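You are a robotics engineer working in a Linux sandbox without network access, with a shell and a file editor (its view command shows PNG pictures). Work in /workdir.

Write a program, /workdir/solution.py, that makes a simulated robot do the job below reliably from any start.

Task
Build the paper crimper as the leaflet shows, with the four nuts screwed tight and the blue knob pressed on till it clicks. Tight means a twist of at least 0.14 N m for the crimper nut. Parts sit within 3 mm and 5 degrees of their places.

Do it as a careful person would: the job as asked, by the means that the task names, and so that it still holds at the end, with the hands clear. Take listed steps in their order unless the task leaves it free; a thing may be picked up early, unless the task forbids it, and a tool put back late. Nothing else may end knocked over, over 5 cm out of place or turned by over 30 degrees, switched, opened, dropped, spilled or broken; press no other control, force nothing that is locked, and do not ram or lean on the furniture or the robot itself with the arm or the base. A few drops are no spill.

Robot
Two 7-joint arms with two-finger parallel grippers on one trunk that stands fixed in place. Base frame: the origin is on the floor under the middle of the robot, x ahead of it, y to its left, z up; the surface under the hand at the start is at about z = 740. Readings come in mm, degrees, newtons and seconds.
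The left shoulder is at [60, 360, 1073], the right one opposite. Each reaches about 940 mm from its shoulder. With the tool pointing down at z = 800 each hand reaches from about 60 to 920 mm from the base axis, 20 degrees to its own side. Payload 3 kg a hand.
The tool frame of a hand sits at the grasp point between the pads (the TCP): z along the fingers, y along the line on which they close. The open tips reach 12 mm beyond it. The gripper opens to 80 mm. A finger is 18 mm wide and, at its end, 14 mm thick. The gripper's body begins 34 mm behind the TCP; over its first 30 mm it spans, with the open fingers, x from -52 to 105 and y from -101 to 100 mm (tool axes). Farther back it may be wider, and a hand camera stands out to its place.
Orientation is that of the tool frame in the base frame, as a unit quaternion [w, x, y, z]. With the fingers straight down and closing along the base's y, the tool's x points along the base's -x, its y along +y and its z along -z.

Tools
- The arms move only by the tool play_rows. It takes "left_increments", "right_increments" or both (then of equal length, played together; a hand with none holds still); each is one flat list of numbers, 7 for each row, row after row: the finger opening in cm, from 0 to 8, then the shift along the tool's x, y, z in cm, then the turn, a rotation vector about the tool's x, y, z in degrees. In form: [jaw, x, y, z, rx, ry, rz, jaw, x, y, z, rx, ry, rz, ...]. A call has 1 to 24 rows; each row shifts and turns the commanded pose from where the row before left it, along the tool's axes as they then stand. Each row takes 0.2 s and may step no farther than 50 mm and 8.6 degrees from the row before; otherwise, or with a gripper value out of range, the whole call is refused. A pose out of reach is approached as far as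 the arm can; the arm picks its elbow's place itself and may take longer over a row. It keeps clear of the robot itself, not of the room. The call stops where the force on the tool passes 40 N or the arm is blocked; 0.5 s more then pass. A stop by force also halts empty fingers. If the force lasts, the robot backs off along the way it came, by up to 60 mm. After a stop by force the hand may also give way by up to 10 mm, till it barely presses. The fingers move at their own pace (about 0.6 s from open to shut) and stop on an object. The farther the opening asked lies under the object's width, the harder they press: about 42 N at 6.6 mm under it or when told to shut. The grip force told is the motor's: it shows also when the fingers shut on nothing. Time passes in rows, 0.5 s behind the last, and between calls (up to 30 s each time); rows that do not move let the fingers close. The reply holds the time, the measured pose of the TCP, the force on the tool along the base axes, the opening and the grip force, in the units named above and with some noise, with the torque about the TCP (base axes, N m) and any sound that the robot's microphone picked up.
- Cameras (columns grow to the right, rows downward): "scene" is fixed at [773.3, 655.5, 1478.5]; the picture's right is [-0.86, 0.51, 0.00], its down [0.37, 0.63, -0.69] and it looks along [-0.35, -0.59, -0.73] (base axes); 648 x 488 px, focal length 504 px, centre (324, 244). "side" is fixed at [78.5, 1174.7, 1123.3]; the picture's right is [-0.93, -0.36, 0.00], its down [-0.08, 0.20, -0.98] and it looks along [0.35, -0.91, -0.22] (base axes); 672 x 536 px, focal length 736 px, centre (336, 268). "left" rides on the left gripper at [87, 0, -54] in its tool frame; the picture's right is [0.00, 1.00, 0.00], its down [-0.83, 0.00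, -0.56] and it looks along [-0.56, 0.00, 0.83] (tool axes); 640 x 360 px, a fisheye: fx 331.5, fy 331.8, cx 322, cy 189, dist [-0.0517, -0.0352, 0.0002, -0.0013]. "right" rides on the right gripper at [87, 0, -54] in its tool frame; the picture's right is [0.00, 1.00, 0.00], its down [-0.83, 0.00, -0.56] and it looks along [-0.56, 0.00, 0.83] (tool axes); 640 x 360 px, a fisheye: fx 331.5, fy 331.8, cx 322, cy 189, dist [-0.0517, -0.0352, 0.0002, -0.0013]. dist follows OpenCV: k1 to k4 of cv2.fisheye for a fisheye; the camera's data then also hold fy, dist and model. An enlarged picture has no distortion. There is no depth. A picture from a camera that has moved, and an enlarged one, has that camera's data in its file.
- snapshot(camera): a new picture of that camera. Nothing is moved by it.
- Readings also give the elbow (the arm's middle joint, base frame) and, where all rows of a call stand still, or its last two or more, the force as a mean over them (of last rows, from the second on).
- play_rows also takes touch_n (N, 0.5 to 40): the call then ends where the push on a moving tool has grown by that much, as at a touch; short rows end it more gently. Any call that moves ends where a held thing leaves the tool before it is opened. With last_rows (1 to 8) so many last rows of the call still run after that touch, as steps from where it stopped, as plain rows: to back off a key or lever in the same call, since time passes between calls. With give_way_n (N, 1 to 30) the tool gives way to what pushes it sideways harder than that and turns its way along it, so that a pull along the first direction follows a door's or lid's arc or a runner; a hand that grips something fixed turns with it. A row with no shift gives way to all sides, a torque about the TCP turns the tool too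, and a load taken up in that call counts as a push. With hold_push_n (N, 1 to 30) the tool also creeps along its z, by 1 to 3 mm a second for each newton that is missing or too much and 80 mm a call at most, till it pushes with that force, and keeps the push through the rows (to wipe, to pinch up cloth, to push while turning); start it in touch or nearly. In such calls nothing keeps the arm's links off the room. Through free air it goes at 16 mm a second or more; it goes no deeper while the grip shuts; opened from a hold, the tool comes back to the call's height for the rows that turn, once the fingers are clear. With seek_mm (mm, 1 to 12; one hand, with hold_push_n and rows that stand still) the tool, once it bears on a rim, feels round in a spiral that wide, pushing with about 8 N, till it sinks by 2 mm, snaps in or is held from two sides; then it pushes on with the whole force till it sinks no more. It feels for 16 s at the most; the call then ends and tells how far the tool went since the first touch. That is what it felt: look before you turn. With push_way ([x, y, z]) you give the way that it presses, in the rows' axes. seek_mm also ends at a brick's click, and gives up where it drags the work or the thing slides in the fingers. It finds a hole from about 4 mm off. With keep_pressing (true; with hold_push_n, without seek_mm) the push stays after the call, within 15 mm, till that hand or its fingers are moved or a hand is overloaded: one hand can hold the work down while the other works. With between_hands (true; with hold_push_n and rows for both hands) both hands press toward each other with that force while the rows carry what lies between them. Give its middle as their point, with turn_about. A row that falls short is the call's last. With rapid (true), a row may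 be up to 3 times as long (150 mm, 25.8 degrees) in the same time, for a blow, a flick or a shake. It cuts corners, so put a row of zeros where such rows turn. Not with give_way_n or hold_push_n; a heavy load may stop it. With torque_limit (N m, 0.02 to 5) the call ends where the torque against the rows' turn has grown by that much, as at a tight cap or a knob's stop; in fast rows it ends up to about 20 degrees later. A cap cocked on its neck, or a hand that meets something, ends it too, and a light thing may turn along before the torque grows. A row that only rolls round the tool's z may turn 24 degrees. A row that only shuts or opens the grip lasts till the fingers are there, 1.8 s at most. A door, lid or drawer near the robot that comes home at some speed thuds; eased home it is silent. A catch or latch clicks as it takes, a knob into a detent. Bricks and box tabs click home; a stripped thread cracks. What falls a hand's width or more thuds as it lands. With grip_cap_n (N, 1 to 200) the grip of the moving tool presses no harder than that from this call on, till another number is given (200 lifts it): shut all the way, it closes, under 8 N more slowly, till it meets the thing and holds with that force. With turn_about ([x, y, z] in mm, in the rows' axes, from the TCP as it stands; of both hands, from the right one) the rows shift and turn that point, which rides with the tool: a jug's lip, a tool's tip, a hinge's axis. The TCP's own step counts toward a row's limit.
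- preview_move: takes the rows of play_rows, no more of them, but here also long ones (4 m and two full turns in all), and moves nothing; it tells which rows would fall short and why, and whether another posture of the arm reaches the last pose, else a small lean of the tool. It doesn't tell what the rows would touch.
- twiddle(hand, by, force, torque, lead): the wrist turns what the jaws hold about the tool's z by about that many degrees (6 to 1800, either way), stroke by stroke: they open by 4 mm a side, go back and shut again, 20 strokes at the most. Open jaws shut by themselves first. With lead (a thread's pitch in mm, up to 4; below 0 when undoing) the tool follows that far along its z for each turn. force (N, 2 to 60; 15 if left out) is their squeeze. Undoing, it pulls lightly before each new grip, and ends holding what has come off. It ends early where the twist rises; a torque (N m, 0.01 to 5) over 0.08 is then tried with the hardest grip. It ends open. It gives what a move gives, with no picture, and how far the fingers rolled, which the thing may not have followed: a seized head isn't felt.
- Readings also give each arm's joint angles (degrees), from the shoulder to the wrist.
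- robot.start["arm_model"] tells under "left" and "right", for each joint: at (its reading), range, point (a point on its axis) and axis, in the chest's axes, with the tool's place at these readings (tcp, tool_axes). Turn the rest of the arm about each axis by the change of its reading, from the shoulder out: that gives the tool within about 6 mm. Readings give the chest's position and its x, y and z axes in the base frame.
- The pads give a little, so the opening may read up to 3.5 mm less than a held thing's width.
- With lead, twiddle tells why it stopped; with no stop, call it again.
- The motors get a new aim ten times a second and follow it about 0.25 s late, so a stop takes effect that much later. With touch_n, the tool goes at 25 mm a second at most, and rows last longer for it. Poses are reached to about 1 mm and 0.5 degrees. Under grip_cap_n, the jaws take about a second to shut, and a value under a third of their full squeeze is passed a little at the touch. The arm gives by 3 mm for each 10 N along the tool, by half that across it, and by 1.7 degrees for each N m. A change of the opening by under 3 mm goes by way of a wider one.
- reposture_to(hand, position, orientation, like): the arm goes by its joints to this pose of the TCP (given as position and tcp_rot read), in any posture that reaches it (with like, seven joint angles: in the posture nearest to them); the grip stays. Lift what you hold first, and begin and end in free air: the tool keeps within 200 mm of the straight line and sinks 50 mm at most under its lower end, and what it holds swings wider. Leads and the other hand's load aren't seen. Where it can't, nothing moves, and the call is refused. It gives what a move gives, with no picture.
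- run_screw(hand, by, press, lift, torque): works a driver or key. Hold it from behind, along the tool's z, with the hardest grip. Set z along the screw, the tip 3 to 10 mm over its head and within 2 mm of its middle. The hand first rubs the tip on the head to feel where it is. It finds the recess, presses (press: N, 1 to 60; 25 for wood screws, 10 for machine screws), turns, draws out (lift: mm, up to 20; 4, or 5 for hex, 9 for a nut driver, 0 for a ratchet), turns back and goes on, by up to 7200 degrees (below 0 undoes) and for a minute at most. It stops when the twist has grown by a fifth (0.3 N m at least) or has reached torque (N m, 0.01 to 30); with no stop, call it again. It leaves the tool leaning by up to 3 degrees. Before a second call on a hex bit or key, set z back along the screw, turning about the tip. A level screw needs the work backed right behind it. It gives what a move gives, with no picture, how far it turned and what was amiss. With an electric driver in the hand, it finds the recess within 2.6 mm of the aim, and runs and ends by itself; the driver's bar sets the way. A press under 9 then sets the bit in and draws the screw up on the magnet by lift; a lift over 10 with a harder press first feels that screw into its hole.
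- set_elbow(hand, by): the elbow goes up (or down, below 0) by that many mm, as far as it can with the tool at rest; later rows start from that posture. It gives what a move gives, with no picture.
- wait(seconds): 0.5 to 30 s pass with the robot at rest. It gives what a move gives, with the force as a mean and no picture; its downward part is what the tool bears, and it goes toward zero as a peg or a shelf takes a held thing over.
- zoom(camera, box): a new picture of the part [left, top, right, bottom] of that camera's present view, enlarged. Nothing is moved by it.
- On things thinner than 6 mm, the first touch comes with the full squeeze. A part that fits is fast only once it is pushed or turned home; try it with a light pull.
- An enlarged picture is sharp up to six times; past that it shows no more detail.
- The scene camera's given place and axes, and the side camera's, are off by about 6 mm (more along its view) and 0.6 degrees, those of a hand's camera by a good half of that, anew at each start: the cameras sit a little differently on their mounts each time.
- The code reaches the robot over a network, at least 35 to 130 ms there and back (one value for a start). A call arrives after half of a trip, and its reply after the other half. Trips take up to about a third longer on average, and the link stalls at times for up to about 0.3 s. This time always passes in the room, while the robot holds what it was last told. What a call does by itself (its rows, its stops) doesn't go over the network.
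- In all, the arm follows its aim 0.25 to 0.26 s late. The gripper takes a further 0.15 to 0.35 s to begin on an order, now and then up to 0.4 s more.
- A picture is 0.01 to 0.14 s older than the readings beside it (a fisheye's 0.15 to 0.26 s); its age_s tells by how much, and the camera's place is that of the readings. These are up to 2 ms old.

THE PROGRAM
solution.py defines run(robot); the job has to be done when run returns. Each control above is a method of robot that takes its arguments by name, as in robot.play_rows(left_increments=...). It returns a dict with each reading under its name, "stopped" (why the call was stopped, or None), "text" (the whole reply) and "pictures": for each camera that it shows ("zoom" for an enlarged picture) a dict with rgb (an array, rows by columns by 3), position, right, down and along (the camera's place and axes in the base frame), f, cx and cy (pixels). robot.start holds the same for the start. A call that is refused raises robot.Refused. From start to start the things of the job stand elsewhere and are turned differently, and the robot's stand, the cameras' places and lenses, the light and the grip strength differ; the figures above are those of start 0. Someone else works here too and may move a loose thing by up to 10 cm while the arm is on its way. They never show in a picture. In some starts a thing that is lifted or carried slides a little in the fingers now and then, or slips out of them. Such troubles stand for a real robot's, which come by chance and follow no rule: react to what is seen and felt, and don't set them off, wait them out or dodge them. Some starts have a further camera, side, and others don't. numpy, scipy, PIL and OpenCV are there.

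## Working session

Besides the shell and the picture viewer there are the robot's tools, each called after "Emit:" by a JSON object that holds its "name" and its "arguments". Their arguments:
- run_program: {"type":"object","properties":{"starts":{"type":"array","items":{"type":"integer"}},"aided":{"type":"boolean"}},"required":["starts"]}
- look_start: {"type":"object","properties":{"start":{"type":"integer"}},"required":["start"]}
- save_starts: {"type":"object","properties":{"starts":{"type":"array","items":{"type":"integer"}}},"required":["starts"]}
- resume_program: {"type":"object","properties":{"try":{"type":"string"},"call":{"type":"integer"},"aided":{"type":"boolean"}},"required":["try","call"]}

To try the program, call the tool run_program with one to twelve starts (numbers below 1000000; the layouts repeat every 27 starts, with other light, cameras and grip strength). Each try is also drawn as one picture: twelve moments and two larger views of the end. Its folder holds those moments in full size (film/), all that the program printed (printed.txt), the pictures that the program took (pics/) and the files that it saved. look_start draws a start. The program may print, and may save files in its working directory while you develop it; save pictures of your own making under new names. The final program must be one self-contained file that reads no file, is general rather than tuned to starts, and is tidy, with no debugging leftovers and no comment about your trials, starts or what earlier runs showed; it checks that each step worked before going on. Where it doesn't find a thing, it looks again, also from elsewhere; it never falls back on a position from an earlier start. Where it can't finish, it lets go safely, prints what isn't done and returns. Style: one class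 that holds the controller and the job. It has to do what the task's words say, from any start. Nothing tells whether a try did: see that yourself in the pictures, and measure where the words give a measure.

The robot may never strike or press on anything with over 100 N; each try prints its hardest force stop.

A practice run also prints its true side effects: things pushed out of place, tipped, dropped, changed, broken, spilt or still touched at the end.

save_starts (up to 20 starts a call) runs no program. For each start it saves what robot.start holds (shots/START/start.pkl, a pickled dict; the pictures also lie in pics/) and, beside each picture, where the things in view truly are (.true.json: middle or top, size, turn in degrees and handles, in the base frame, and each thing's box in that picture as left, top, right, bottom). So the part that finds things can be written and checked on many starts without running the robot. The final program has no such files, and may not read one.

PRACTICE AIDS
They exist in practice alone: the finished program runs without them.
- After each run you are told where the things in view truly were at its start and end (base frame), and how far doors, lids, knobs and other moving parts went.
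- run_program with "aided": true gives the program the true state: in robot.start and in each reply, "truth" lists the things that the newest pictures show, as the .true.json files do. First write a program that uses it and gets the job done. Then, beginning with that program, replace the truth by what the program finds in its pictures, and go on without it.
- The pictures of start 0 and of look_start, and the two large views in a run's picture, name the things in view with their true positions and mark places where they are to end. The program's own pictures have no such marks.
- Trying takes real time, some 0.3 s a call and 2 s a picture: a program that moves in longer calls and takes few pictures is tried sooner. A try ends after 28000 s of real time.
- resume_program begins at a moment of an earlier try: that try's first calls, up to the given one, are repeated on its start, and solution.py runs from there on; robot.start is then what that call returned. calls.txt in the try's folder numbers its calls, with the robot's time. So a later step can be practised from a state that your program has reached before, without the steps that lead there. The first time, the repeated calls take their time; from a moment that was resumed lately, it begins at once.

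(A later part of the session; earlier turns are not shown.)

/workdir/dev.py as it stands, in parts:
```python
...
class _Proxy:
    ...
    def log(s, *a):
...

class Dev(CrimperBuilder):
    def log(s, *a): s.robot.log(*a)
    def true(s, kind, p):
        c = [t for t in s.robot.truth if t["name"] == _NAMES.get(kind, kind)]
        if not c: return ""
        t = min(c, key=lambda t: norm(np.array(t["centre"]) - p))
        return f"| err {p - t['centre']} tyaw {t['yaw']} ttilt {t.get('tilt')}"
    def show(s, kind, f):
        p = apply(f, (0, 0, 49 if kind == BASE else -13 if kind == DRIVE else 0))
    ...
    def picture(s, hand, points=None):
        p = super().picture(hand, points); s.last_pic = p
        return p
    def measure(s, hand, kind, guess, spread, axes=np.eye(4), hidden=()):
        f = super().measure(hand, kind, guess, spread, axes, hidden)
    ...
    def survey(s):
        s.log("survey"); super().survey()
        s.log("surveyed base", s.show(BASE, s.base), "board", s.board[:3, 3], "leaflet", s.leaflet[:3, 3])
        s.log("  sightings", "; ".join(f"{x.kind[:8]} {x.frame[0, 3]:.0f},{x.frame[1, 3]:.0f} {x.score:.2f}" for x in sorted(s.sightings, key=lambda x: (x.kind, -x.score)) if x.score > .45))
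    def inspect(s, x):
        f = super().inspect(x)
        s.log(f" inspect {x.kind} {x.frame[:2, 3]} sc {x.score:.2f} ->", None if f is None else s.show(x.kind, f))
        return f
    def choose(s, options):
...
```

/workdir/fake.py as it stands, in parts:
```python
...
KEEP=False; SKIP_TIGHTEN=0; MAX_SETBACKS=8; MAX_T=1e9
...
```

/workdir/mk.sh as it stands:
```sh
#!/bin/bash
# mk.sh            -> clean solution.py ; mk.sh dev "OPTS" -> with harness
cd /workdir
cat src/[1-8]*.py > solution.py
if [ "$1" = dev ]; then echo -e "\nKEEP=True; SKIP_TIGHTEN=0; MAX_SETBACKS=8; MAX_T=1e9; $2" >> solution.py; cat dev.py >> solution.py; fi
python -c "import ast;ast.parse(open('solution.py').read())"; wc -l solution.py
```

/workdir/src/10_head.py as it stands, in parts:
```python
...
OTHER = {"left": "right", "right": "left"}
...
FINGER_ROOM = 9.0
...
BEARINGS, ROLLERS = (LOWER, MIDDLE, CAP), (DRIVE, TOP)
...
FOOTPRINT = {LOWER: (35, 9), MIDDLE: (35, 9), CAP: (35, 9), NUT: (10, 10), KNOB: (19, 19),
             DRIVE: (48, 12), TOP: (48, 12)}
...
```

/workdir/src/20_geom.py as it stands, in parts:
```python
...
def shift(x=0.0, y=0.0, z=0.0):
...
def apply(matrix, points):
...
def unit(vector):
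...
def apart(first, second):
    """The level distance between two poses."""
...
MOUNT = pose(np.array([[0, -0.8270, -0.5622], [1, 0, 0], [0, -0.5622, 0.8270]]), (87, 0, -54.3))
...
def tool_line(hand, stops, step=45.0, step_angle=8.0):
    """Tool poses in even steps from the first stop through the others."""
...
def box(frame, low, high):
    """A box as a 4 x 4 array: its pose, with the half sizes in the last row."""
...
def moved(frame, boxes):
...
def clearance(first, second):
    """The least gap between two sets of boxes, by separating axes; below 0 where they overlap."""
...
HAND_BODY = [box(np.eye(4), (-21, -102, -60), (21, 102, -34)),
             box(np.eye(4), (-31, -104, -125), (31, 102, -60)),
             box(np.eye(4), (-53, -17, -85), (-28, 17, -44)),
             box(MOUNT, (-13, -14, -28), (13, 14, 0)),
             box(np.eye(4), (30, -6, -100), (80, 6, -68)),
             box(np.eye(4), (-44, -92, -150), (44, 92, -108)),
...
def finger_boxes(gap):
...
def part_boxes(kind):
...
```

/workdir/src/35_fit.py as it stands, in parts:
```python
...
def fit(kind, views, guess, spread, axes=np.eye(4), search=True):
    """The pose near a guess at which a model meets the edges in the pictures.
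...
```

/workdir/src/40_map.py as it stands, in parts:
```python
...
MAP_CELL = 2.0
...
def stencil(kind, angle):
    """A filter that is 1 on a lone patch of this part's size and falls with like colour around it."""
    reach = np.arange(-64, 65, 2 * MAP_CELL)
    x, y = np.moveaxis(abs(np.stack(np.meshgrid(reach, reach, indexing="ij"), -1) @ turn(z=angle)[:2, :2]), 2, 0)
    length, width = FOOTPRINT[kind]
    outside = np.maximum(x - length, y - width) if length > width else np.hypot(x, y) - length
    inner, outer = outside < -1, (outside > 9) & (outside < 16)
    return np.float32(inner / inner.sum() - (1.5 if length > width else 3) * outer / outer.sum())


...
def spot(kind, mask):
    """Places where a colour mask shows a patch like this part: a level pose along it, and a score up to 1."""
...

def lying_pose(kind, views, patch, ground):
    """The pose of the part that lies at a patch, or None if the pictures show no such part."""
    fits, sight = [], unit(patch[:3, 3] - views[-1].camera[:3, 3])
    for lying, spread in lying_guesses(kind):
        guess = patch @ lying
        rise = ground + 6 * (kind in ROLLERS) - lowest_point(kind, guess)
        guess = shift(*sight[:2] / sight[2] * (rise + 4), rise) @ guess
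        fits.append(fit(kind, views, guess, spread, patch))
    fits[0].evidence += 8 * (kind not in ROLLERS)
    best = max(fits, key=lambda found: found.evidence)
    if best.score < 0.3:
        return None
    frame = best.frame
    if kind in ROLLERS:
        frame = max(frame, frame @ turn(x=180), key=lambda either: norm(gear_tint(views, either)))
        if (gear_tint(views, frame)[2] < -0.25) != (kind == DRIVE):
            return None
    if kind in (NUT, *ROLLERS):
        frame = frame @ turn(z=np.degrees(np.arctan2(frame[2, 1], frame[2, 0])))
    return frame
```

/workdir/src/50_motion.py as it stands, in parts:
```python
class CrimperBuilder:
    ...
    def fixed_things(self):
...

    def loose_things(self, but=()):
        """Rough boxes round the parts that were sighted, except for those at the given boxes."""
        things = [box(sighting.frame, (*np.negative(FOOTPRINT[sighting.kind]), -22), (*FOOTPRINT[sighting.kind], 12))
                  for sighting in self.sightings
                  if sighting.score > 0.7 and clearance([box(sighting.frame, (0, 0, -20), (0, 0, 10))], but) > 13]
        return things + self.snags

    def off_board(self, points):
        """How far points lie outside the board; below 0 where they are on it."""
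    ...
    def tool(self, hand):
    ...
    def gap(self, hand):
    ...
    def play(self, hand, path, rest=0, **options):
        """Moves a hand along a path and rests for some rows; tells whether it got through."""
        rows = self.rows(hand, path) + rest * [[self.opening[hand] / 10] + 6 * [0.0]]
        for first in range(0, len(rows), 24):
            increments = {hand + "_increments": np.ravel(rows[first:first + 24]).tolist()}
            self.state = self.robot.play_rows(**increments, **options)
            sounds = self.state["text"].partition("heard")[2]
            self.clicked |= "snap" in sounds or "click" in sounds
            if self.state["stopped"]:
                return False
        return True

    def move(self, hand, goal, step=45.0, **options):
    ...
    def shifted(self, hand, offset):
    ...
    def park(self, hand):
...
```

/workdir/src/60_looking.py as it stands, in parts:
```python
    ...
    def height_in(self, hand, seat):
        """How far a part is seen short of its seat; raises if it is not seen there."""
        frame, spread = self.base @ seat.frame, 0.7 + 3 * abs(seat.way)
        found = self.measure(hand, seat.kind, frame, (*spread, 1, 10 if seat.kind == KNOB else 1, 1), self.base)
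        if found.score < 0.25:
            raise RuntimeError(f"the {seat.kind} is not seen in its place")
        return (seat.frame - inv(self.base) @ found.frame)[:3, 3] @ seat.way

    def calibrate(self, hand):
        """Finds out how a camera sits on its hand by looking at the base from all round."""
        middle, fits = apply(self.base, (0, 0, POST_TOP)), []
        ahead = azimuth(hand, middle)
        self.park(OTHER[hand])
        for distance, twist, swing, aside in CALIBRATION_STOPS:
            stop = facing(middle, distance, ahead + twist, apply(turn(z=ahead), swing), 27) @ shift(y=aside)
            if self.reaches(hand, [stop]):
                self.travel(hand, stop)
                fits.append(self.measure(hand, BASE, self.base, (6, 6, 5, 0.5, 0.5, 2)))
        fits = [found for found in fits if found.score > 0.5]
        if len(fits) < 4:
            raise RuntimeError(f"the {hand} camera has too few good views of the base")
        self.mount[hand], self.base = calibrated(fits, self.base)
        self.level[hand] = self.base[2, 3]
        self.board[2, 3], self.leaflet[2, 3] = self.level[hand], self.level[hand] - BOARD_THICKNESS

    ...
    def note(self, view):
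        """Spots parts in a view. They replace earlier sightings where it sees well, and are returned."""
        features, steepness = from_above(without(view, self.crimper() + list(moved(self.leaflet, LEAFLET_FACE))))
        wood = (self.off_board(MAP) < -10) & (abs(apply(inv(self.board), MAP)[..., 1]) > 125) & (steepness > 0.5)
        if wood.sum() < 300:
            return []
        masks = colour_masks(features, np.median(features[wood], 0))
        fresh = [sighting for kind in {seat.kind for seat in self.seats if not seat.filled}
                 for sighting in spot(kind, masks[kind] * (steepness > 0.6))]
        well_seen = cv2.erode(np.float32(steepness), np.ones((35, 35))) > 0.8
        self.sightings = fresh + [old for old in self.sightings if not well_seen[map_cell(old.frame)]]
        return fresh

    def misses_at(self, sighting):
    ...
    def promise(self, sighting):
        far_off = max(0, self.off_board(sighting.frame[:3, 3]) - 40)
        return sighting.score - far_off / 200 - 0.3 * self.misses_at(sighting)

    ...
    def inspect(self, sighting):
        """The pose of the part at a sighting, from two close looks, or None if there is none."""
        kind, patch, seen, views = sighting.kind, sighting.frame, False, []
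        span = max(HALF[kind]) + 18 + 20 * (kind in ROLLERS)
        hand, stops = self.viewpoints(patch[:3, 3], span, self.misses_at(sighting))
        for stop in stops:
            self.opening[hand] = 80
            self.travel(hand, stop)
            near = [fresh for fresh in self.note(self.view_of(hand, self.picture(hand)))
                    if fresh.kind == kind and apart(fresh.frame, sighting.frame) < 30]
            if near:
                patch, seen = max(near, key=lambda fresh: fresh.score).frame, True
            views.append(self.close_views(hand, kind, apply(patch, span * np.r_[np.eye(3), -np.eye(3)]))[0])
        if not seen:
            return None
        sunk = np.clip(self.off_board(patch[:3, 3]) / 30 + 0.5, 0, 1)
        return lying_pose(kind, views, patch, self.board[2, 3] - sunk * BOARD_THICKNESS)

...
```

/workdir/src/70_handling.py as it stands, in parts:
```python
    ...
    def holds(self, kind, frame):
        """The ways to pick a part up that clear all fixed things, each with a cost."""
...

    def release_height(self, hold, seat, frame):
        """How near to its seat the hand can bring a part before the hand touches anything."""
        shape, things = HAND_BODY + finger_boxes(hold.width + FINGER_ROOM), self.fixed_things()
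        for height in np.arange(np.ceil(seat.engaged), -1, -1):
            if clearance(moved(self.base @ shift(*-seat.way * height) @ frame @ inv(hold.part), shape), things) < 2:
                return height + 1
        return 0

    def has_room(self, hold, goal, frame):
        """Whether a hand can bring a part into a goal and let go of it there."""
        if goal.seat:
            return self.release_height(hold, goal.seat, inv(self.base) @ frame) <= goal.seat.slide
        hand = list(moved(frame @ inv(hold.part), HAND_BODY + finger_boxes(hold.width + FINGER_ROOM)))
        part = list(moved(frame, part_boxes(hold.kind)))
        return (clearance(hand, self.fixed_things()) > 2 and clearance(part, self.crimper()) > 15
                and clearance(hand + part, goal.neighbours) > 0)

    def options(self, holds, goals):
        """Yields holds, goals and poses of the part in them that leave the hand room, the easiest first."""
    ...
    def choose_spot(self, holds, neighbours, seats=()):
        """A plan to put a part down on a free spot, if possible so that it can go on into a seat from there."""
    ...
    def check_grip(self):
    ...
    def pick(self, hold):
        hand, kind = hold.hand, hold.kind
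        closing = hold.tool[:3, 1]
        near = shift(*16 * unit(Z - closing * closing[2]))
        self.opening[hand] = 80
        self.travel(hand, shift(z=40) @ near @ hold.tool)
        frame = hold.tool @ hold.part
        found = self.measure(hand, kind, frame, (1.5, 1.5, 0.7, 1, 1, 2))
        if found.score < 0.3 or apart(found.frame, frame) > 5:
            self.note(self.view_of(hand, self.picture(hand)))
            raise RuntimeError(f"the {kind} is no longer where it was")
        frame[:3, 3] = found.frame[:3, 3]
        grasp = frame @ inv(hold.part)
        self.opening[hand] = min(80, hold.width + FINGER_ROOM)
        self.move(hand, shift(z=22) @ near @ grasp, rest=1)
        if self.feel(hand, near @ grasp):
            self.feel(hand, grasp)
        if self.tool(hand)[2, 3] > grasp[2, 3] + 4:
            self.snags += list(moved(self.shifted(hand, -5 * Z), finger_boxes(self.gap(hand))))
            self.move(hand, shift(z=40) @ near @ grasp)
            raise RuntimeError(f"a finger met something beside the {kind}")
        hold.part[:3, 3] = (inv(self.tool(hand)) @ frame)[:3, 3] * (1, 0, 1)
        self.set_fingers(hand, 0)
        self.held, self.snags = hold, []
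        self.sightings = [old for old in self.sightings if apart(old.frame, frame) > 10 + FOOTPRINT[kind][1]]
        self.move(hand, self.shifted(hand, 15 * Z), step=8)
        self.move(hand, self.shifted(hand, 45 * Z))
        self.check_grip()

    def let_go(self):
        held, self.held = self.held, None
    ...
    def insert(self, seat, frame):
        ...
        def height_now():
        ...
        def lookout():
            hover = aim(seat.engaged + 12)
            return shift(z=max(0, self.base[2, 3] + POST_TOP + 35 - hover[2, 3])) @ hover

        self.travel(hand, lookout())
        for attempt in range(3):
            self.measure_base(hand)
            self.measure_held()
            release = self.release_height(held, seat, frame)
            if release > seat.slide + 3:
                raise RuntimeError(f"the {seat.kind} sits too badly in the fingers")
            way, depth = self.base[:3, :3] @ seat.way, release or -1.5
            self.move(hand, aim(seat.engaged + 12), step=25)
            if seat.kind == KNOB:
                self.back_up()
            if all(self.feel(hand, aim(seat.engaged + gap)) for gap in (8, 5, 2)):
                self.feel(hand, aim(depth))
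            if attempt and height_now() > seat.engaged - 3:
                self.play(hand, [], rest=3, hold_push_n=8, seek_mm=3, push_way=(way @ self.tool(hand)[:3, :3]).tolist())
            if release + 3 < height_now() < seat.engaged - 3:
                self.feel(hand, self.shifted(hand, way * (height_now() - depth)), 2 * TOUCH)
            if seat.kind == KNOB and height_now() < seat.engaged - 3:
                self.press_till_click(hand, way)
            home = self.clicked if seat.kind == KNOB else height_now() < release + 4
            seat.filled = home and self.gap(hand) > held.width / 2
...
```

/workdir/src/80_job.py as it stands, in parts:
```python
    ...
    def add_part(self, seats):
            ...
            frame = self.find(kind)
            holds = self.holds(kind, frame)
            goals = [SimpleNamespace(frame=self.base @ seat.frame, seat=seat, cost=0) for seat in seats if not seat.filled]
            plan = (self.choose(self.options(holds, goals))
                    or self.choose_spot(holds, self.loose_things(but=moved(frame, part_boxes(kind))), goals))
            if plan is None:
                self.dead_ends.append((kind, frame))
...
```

View /workdir/v/a.png

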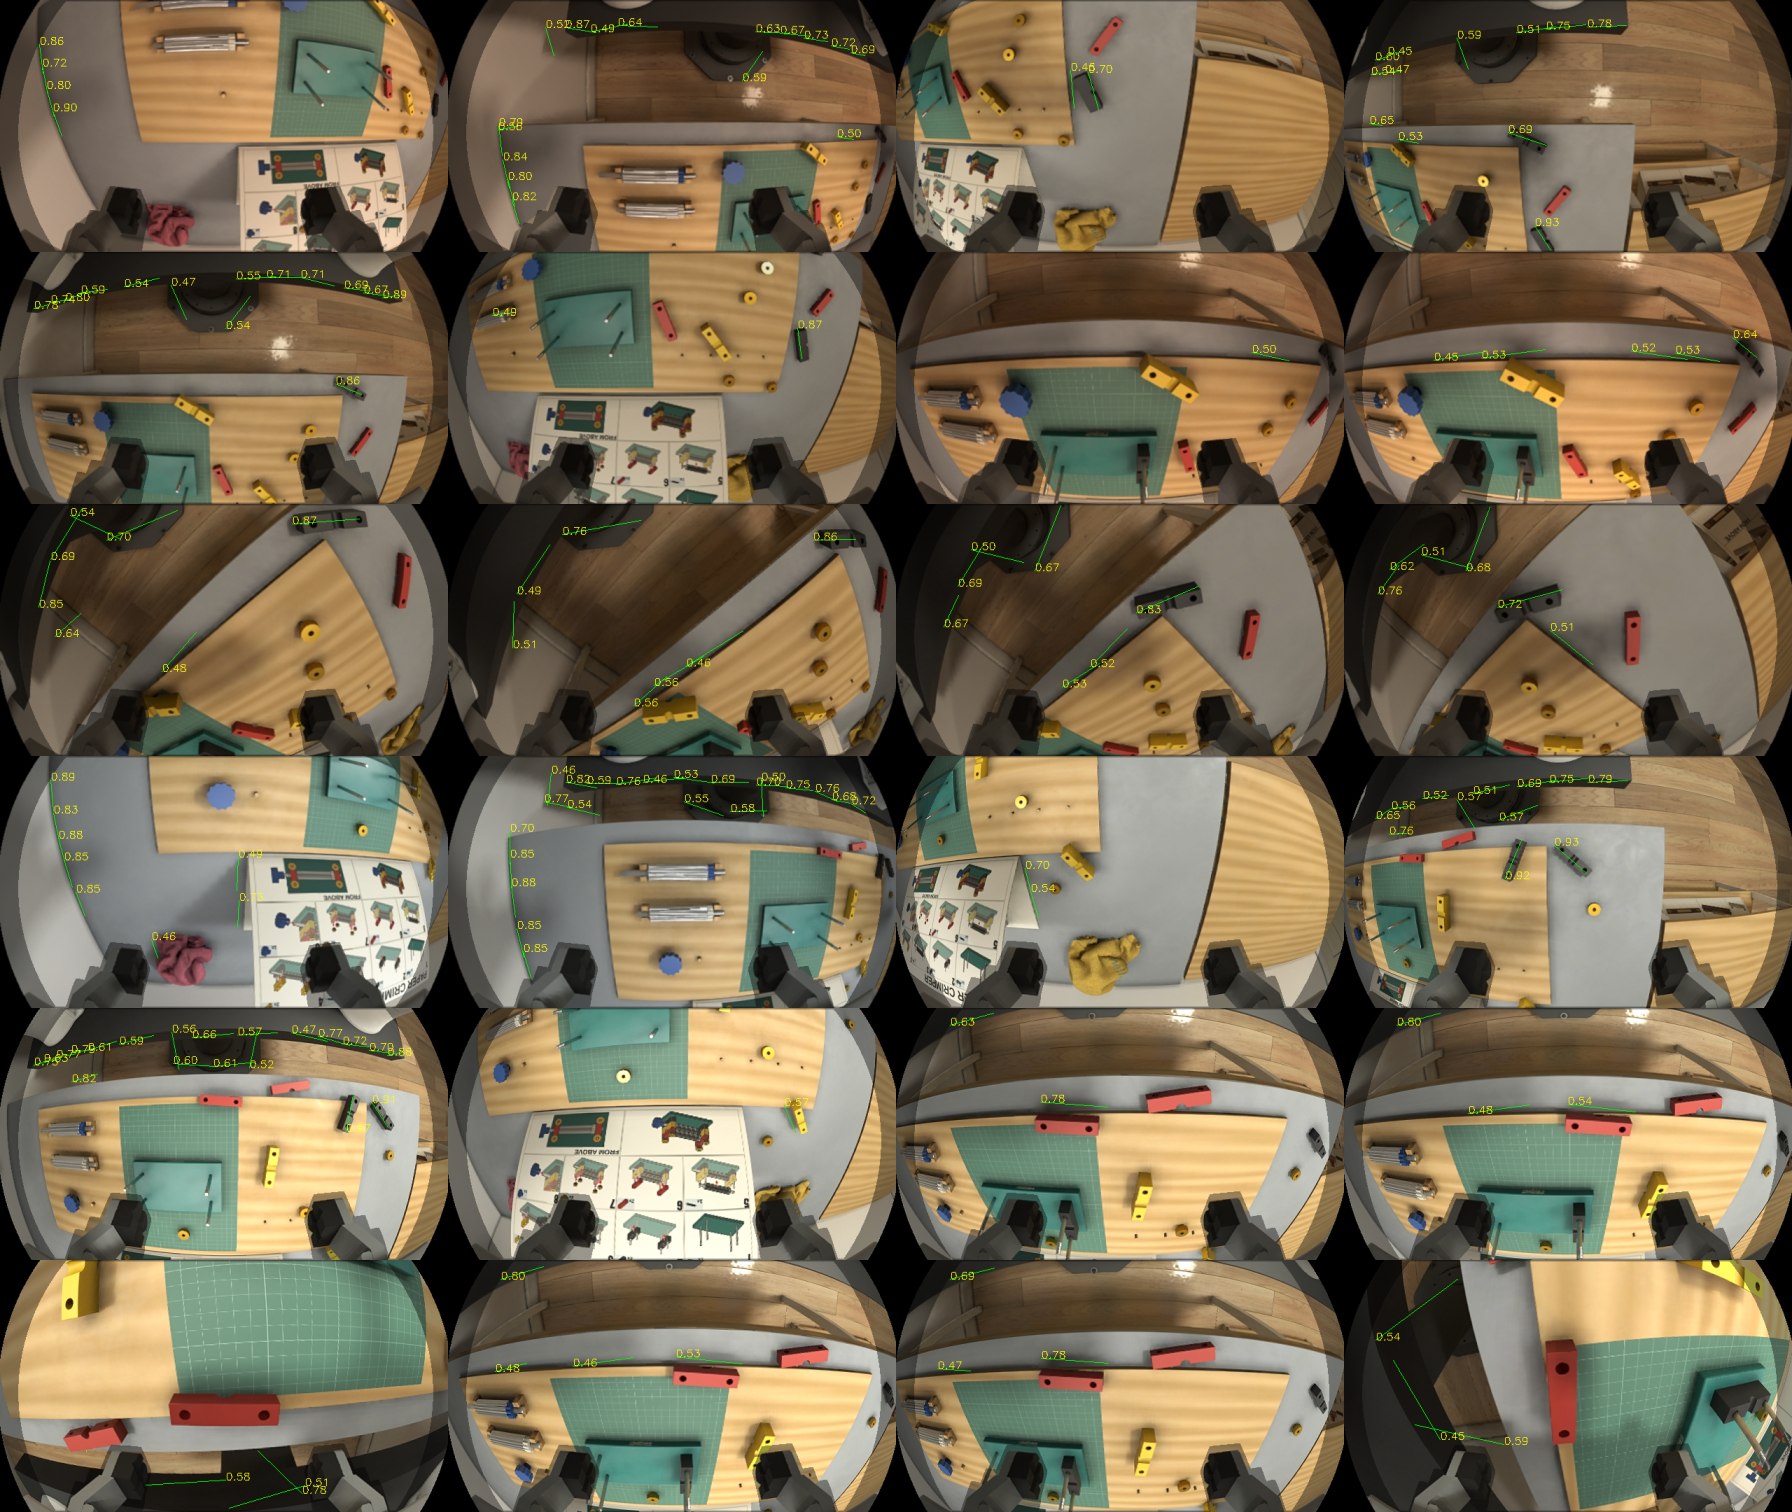

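```bash
cd /workdir; python - <<'E'
def sub(p,*pairs):
    s=open(p).read()
    for a,b in zip(pairs[::2],pairs[1::2]):
        assert s.count(a)==1,(p,a,s.count(a)); s=s.replace(a,b)
    open(p,'w').write(s)
open('sub.py','w').write('''def sub(p,*pairs):
    s=open(p).read()
    for a,b in zip(pairs[::2],pairs[1::2]):
        assert s.count(a)==1,(p,a,s.count(a)); s=s.replace(a,b)
    open(p,'w').write(s)
''')
sub('src/40_map.py',
'reach = np.arange(-64, 65, 2 * MAP_CELL)','reach = np.arange(-72, 73, 2 * MAP_CELL)',
'''    return np.float32(inner / inner.sum() - (1.5 if length > width else 3) * outer / outer.sum())
''','''    if length == width:
        return np.float32(inner / inner.sum() - 3 * outer / outer.sum())
    beyond = (y < width) & (outside > 9) & (outside < 24)
    return np.float32(inner / inner.sum() - 1.3 * outer / outer.sum() - 0.6 * beyond / beyond.sum())
''',
'''    if best.score < 0.3:
        return None
    frame = best.frame
''','''    frame = best.frame
    off_sight = np.cross(frame[:3, 3] - patch[:3, 3], sight)
    if best.score < (0.4 if kind in BEARINGS else 0.3) or norm(off_sight) > (30 if kind in ROLLERS else 12):
        return None
''')
sub('src/50_motion.py',
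'''    def loose_things(self, but=()):
        """Rough boxes round the parts that were sighted, except for those at the given boxes."""
        things = [box(sighting.frame, (*np.negative(FOOTPRINT[sighting.kind]), -22), (*FOOTPRINT[sighting.kind], 12))
                  for sighting in self.sightings
                  if sighting.score > 0.7 and clearance([box(sighting.frame, (0, 0, -20), (0, 0, 10))], but) > 13]
        return things + self.snags
''','''    def missing_kinds(self):
        return {seat.kind for seat in self.seats if not seat.filled}

    def sightings_beside(self, boxes):
        """The sightings of parts that are still needed, except for those at these boxes."""
        return [sighting for sighting in self.sightings if sighting.kind in self.missing_kinds()
                and clearance([box(sighting.frame, (0, 0, -20), (0, 0, 10))], boxes) > 13]

    def loose_things(self, but=()):
        """Rough boxes round the parts that were sighted, except for those at the given boxes."""
        return self.snags + [box(one.frame, (*np.negative(FOOTPRINT[one.kind]), -22), (*FOOTPRINT[one.kind], 12))
                             for one in self.sightings_beside(but) if one.score > 0.7]
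''',
'''            return False
        path = tool_line(hand, [self.tool(hand)] + stops, 400, 60)''','''            return False
        self.park(OTHER[hand])
        path = tool_line(hand, [self.tool(hand)] + stops, 400, 60)''')
sub('src/60_looking.py',
'''        fresh = [sighting for kind in {seat.kind for seat in self.seats if not seat.filled}
                 for sighting in spot(kind, masks[kind] * (steepness > 0.6))]''','''        fresh = [sighting for kind in self.missing_kinds() for sighting in spot(kind, masks[kind] * (steepness > 0.6))]''',
'''        self.park(OTHER[hand])
        for distance''','''        for distance''',
'''        kind, patch, seen, views = sighting.kind, sighting.frame, False, []''','''        kind, patch, eye, views = sighting.kind, sighting.frame, None, []''',
'''                patch, seen = max(near, key=lambda fresh: fresh.score).frame, True''','''                patch, eye = max(near, key=lambda fresh: fresh.score).frame, apply(self.tool(hand), MOUNT[:3, 3])''',
'''        if not seen:
''','''        if eye is None:
''',
'''lying_pose(kind, views, patch, self.board''','''lying_pose(kind, views, patch, unit(patch[:3, 3] - eye), self.board''')
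sub('src/40_map.py',
'''def lying_pose(kind, views, patch, ground):
    """The pose of the part that lies at a patch, or None if the pictures show no such part."""
    fits, sight = [], unit(patch[:3, 3] - views[-1].camera[:3, 3])''','''def lying_pose(kind, views, patch, sight, ground):
    """The pose of the part at a patch that was seen along a line of sight, or None if there is no such part."""
    fits = []''')
sub('src/70_handling.py',
'''        shape, things = HAND_BODY + finger_boxes(hold.width + FINGER_ROOM), self.fixed_things()
''','''        shape, things = HAND_BODY + finger_boxes(hold.width + FINGER_ROOM), self.fixed_things() + neighbours
''',
'def release_height(self, hold, seat, frame):','def release_height(self, hold, seat, frame, neighbours):',
'self.release_height(hold, goal.seat, inv(self.base) @ frame) <=','self.release_height(hold, goal.seat, inv(self.base) @ frame, goal.neighbours) <=',
'release = self.release_height(held, seat, frame)','release = self.release_height(held, seat, frame, self.loose_things())',
'''        self.sightings = [old for old in self.sightings if apart(old.frame, frame) > 10 + FOOTPRINT[kind][1]]
''','',
'''        self.move(hand, self.shifted(hand, 45 * Z))
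        self.check_grip()
''','''        self.move(hand, self.shifted(hand, 45 * Z))
        self.check_grip()
        self.sightings = self.sightings_beside(moved(frame, part_boxes(kind)))
''',
'else height_now() < release + 4','else height_now() < max(release + 4, seat.slide)')
sub('src/80_job.py',
'''            holds = self.holds(kind, frame)
            goals = [SimpleNamespace(frame=self.base @ seat.frame, seat=seat, cost=0) for seat in seats if not seat.filled]
            plan = (self.choose(self.options(holds, goals))
                    or self.choose_spot(holds, self.loose_things(but=moved(frame, part_boxes(kind))), goals))
''','''            holds, neighbours = self.holds(kind, frame), self.loose_things(but=moved(frame, part_boxes(kind)))
            goals = [SimpleNamespace(frame=self.base @ seat.frame, seat=seat, cost=0, neighbours=neighbours)
                     for seat in seats if not seat.filled]
            plan = self.choose(self.options(holds, goals)) or self.choose_spot(holds, neighbours, goals)
''')
sub('dev.py',
'''        p = super().picture(hand, points); s.last_pic = p
''','''        p = super().picture(hand, points); s.last_pic = p
        s.shots = getattr(s, "shots", [])[-3:] + [dict(pic={k: v for k, v in p.items() if k != "rgb"}, png=cv2.imencode(".png", p["rgb"])[1], tool=s.tool(hand), hand=hand, mount=s.mount[hand], gap=s.gap(hand))]
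''',
'''        f = super().inspect(x)
''','''        global lying_pose
        def spy(kind, views, patch, sight, ground):
            if KEEP: _pk.dump(dict(kind=kind, shots=s.shots, patch=patch, sight=sight, ground=ground, truth=s.robot.truth, board=s.board), open(f"i{s.robot.n:04d}.pkl", "wb"))
            f = _lying_pose(kind, views, patch, sight, ground)
            if f is not None: s.log(f"   lying score {fit(kind, views, f, (1, 1, 1, 1, 1, 1), search=False).score:.2f} off {norm(np.cross(f[:3, 3] - patch[:3, 3], sight)):.1f}")
            return f
        lying_pose = spy
        f = super().inspect(x)
''',
'class Dev(CrimperBuilder):','_lying_pose = lying_pose\nclass Dev(CrimperBuilder):',
'''        s.log("  sightings", "; ".join(f"{x.kind[:8]} {x.frame[0, 3]:.0f},{x.frame[1, 3]:.0f} {x.score:.2f}" for x in sorted(s.sightings, key=lambda x: (x.kind, -x.score)) if x.score > .45))''',
'''        for k in s.missing_kinds(): s.log("  sightings", k, "; ".join(f"{x.frame[0, 3]:.0f},{x.frame[1, 3]:.0f} {s.promise(x):.2f}" for x in sorted(s.sightings, key=lambda x: -s.promise(x)) if x.kind == k and s.promise(x) > .45))''')
E
python t6.py; python fake.py 5 18
```

```text
0.5243420600891113
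0.6642704010009766
The paper crimper is built.
5 setbacks 0 done 13 spots 1 t 506 calls 437 cpu 7
The paper crimper is built.
18 setbacks 0 done 13 spots 2 t 567 calls 467 cpu 10
```

View /workdir/v/a.png

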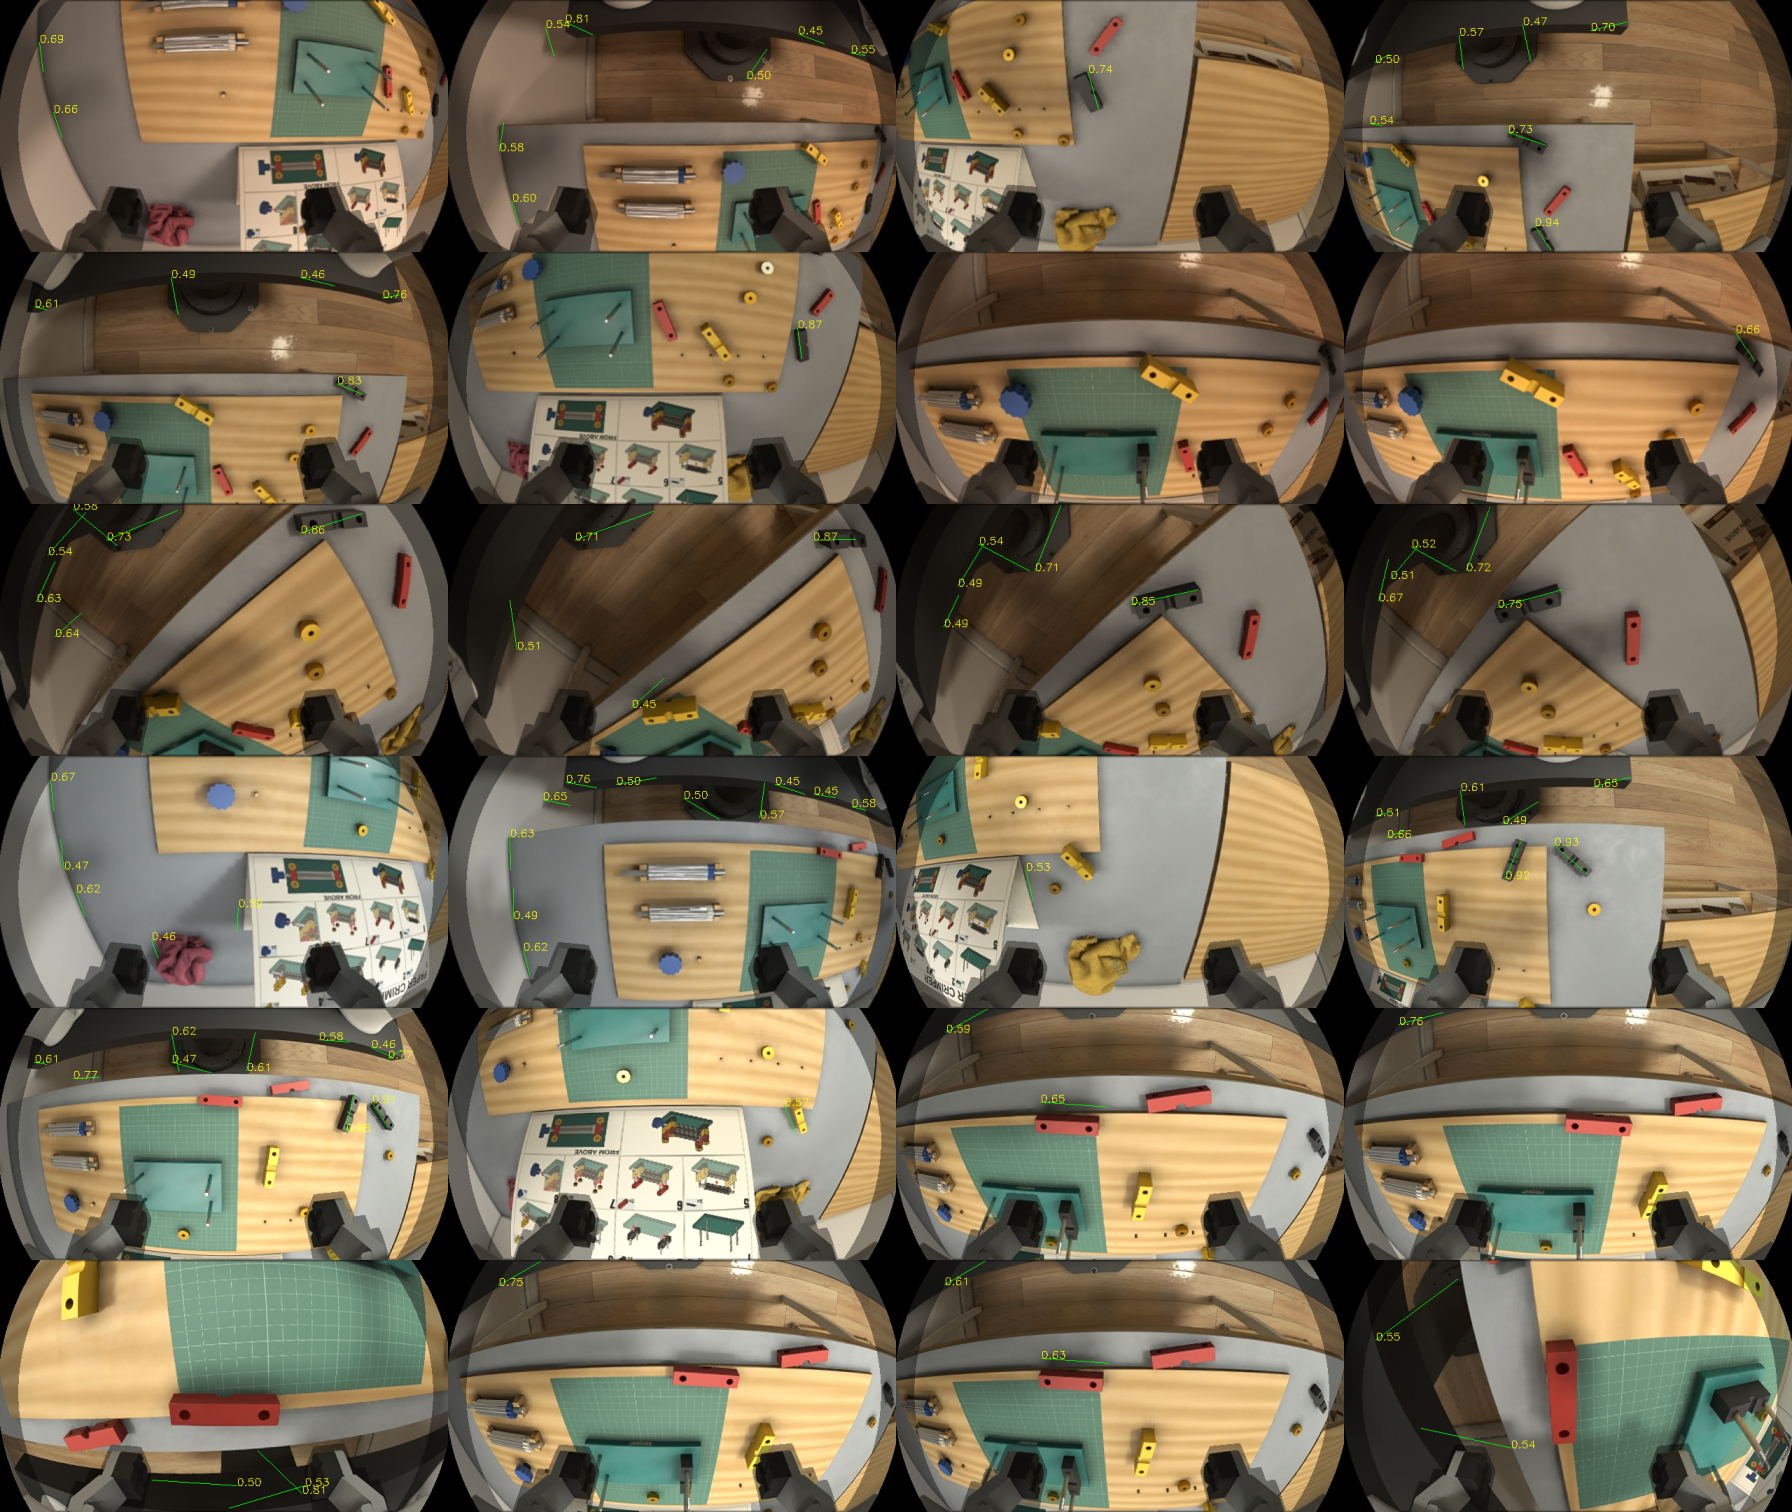

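```bash
cd /workdir; python - <<'E'
from sub import sub
sub('src/60_looking.py',
'''        far_off = max(0, self.off_board(sighting.frame[:3, 3]) - 40)
        return sighting.score - far_off / 200 - 0.3 * self.misses_at(sighting)''',
'''        """How likely a sighting is to be a part: less so far from the board, above all toward the robot."""
        far_off = max(0, self.off_board(sighting.frame[:3, 3]) - 40)
        toward_robot = sighting.frame[0, 3] < self.board[0, 3] - 200
        return sighting.score - far_off / (50 if toward_robot else 250) - 0.3 * self.misses_at(sighting)''',
'''        frame, spread = self.base @ seat.frame, 0.7 + 3 * abs(seat.way)''','''        frame, spread = self.base @ shift(*-1.5 * seat.way) @ seat.frame, 0.7 + 3 * abs(seat.way)''')
E
./mk.sh dev "MAX_SETBACKS=6"; df -h /workdir | tail -1; free -m
```

```text
1392 solution.py
/dev/vda        252G  2.7G   79G   4% /
               total        used        free      shared  buff/cache   available
Mem:            3984         334        3511          13         360        3650
Swap:              0           0           0
```

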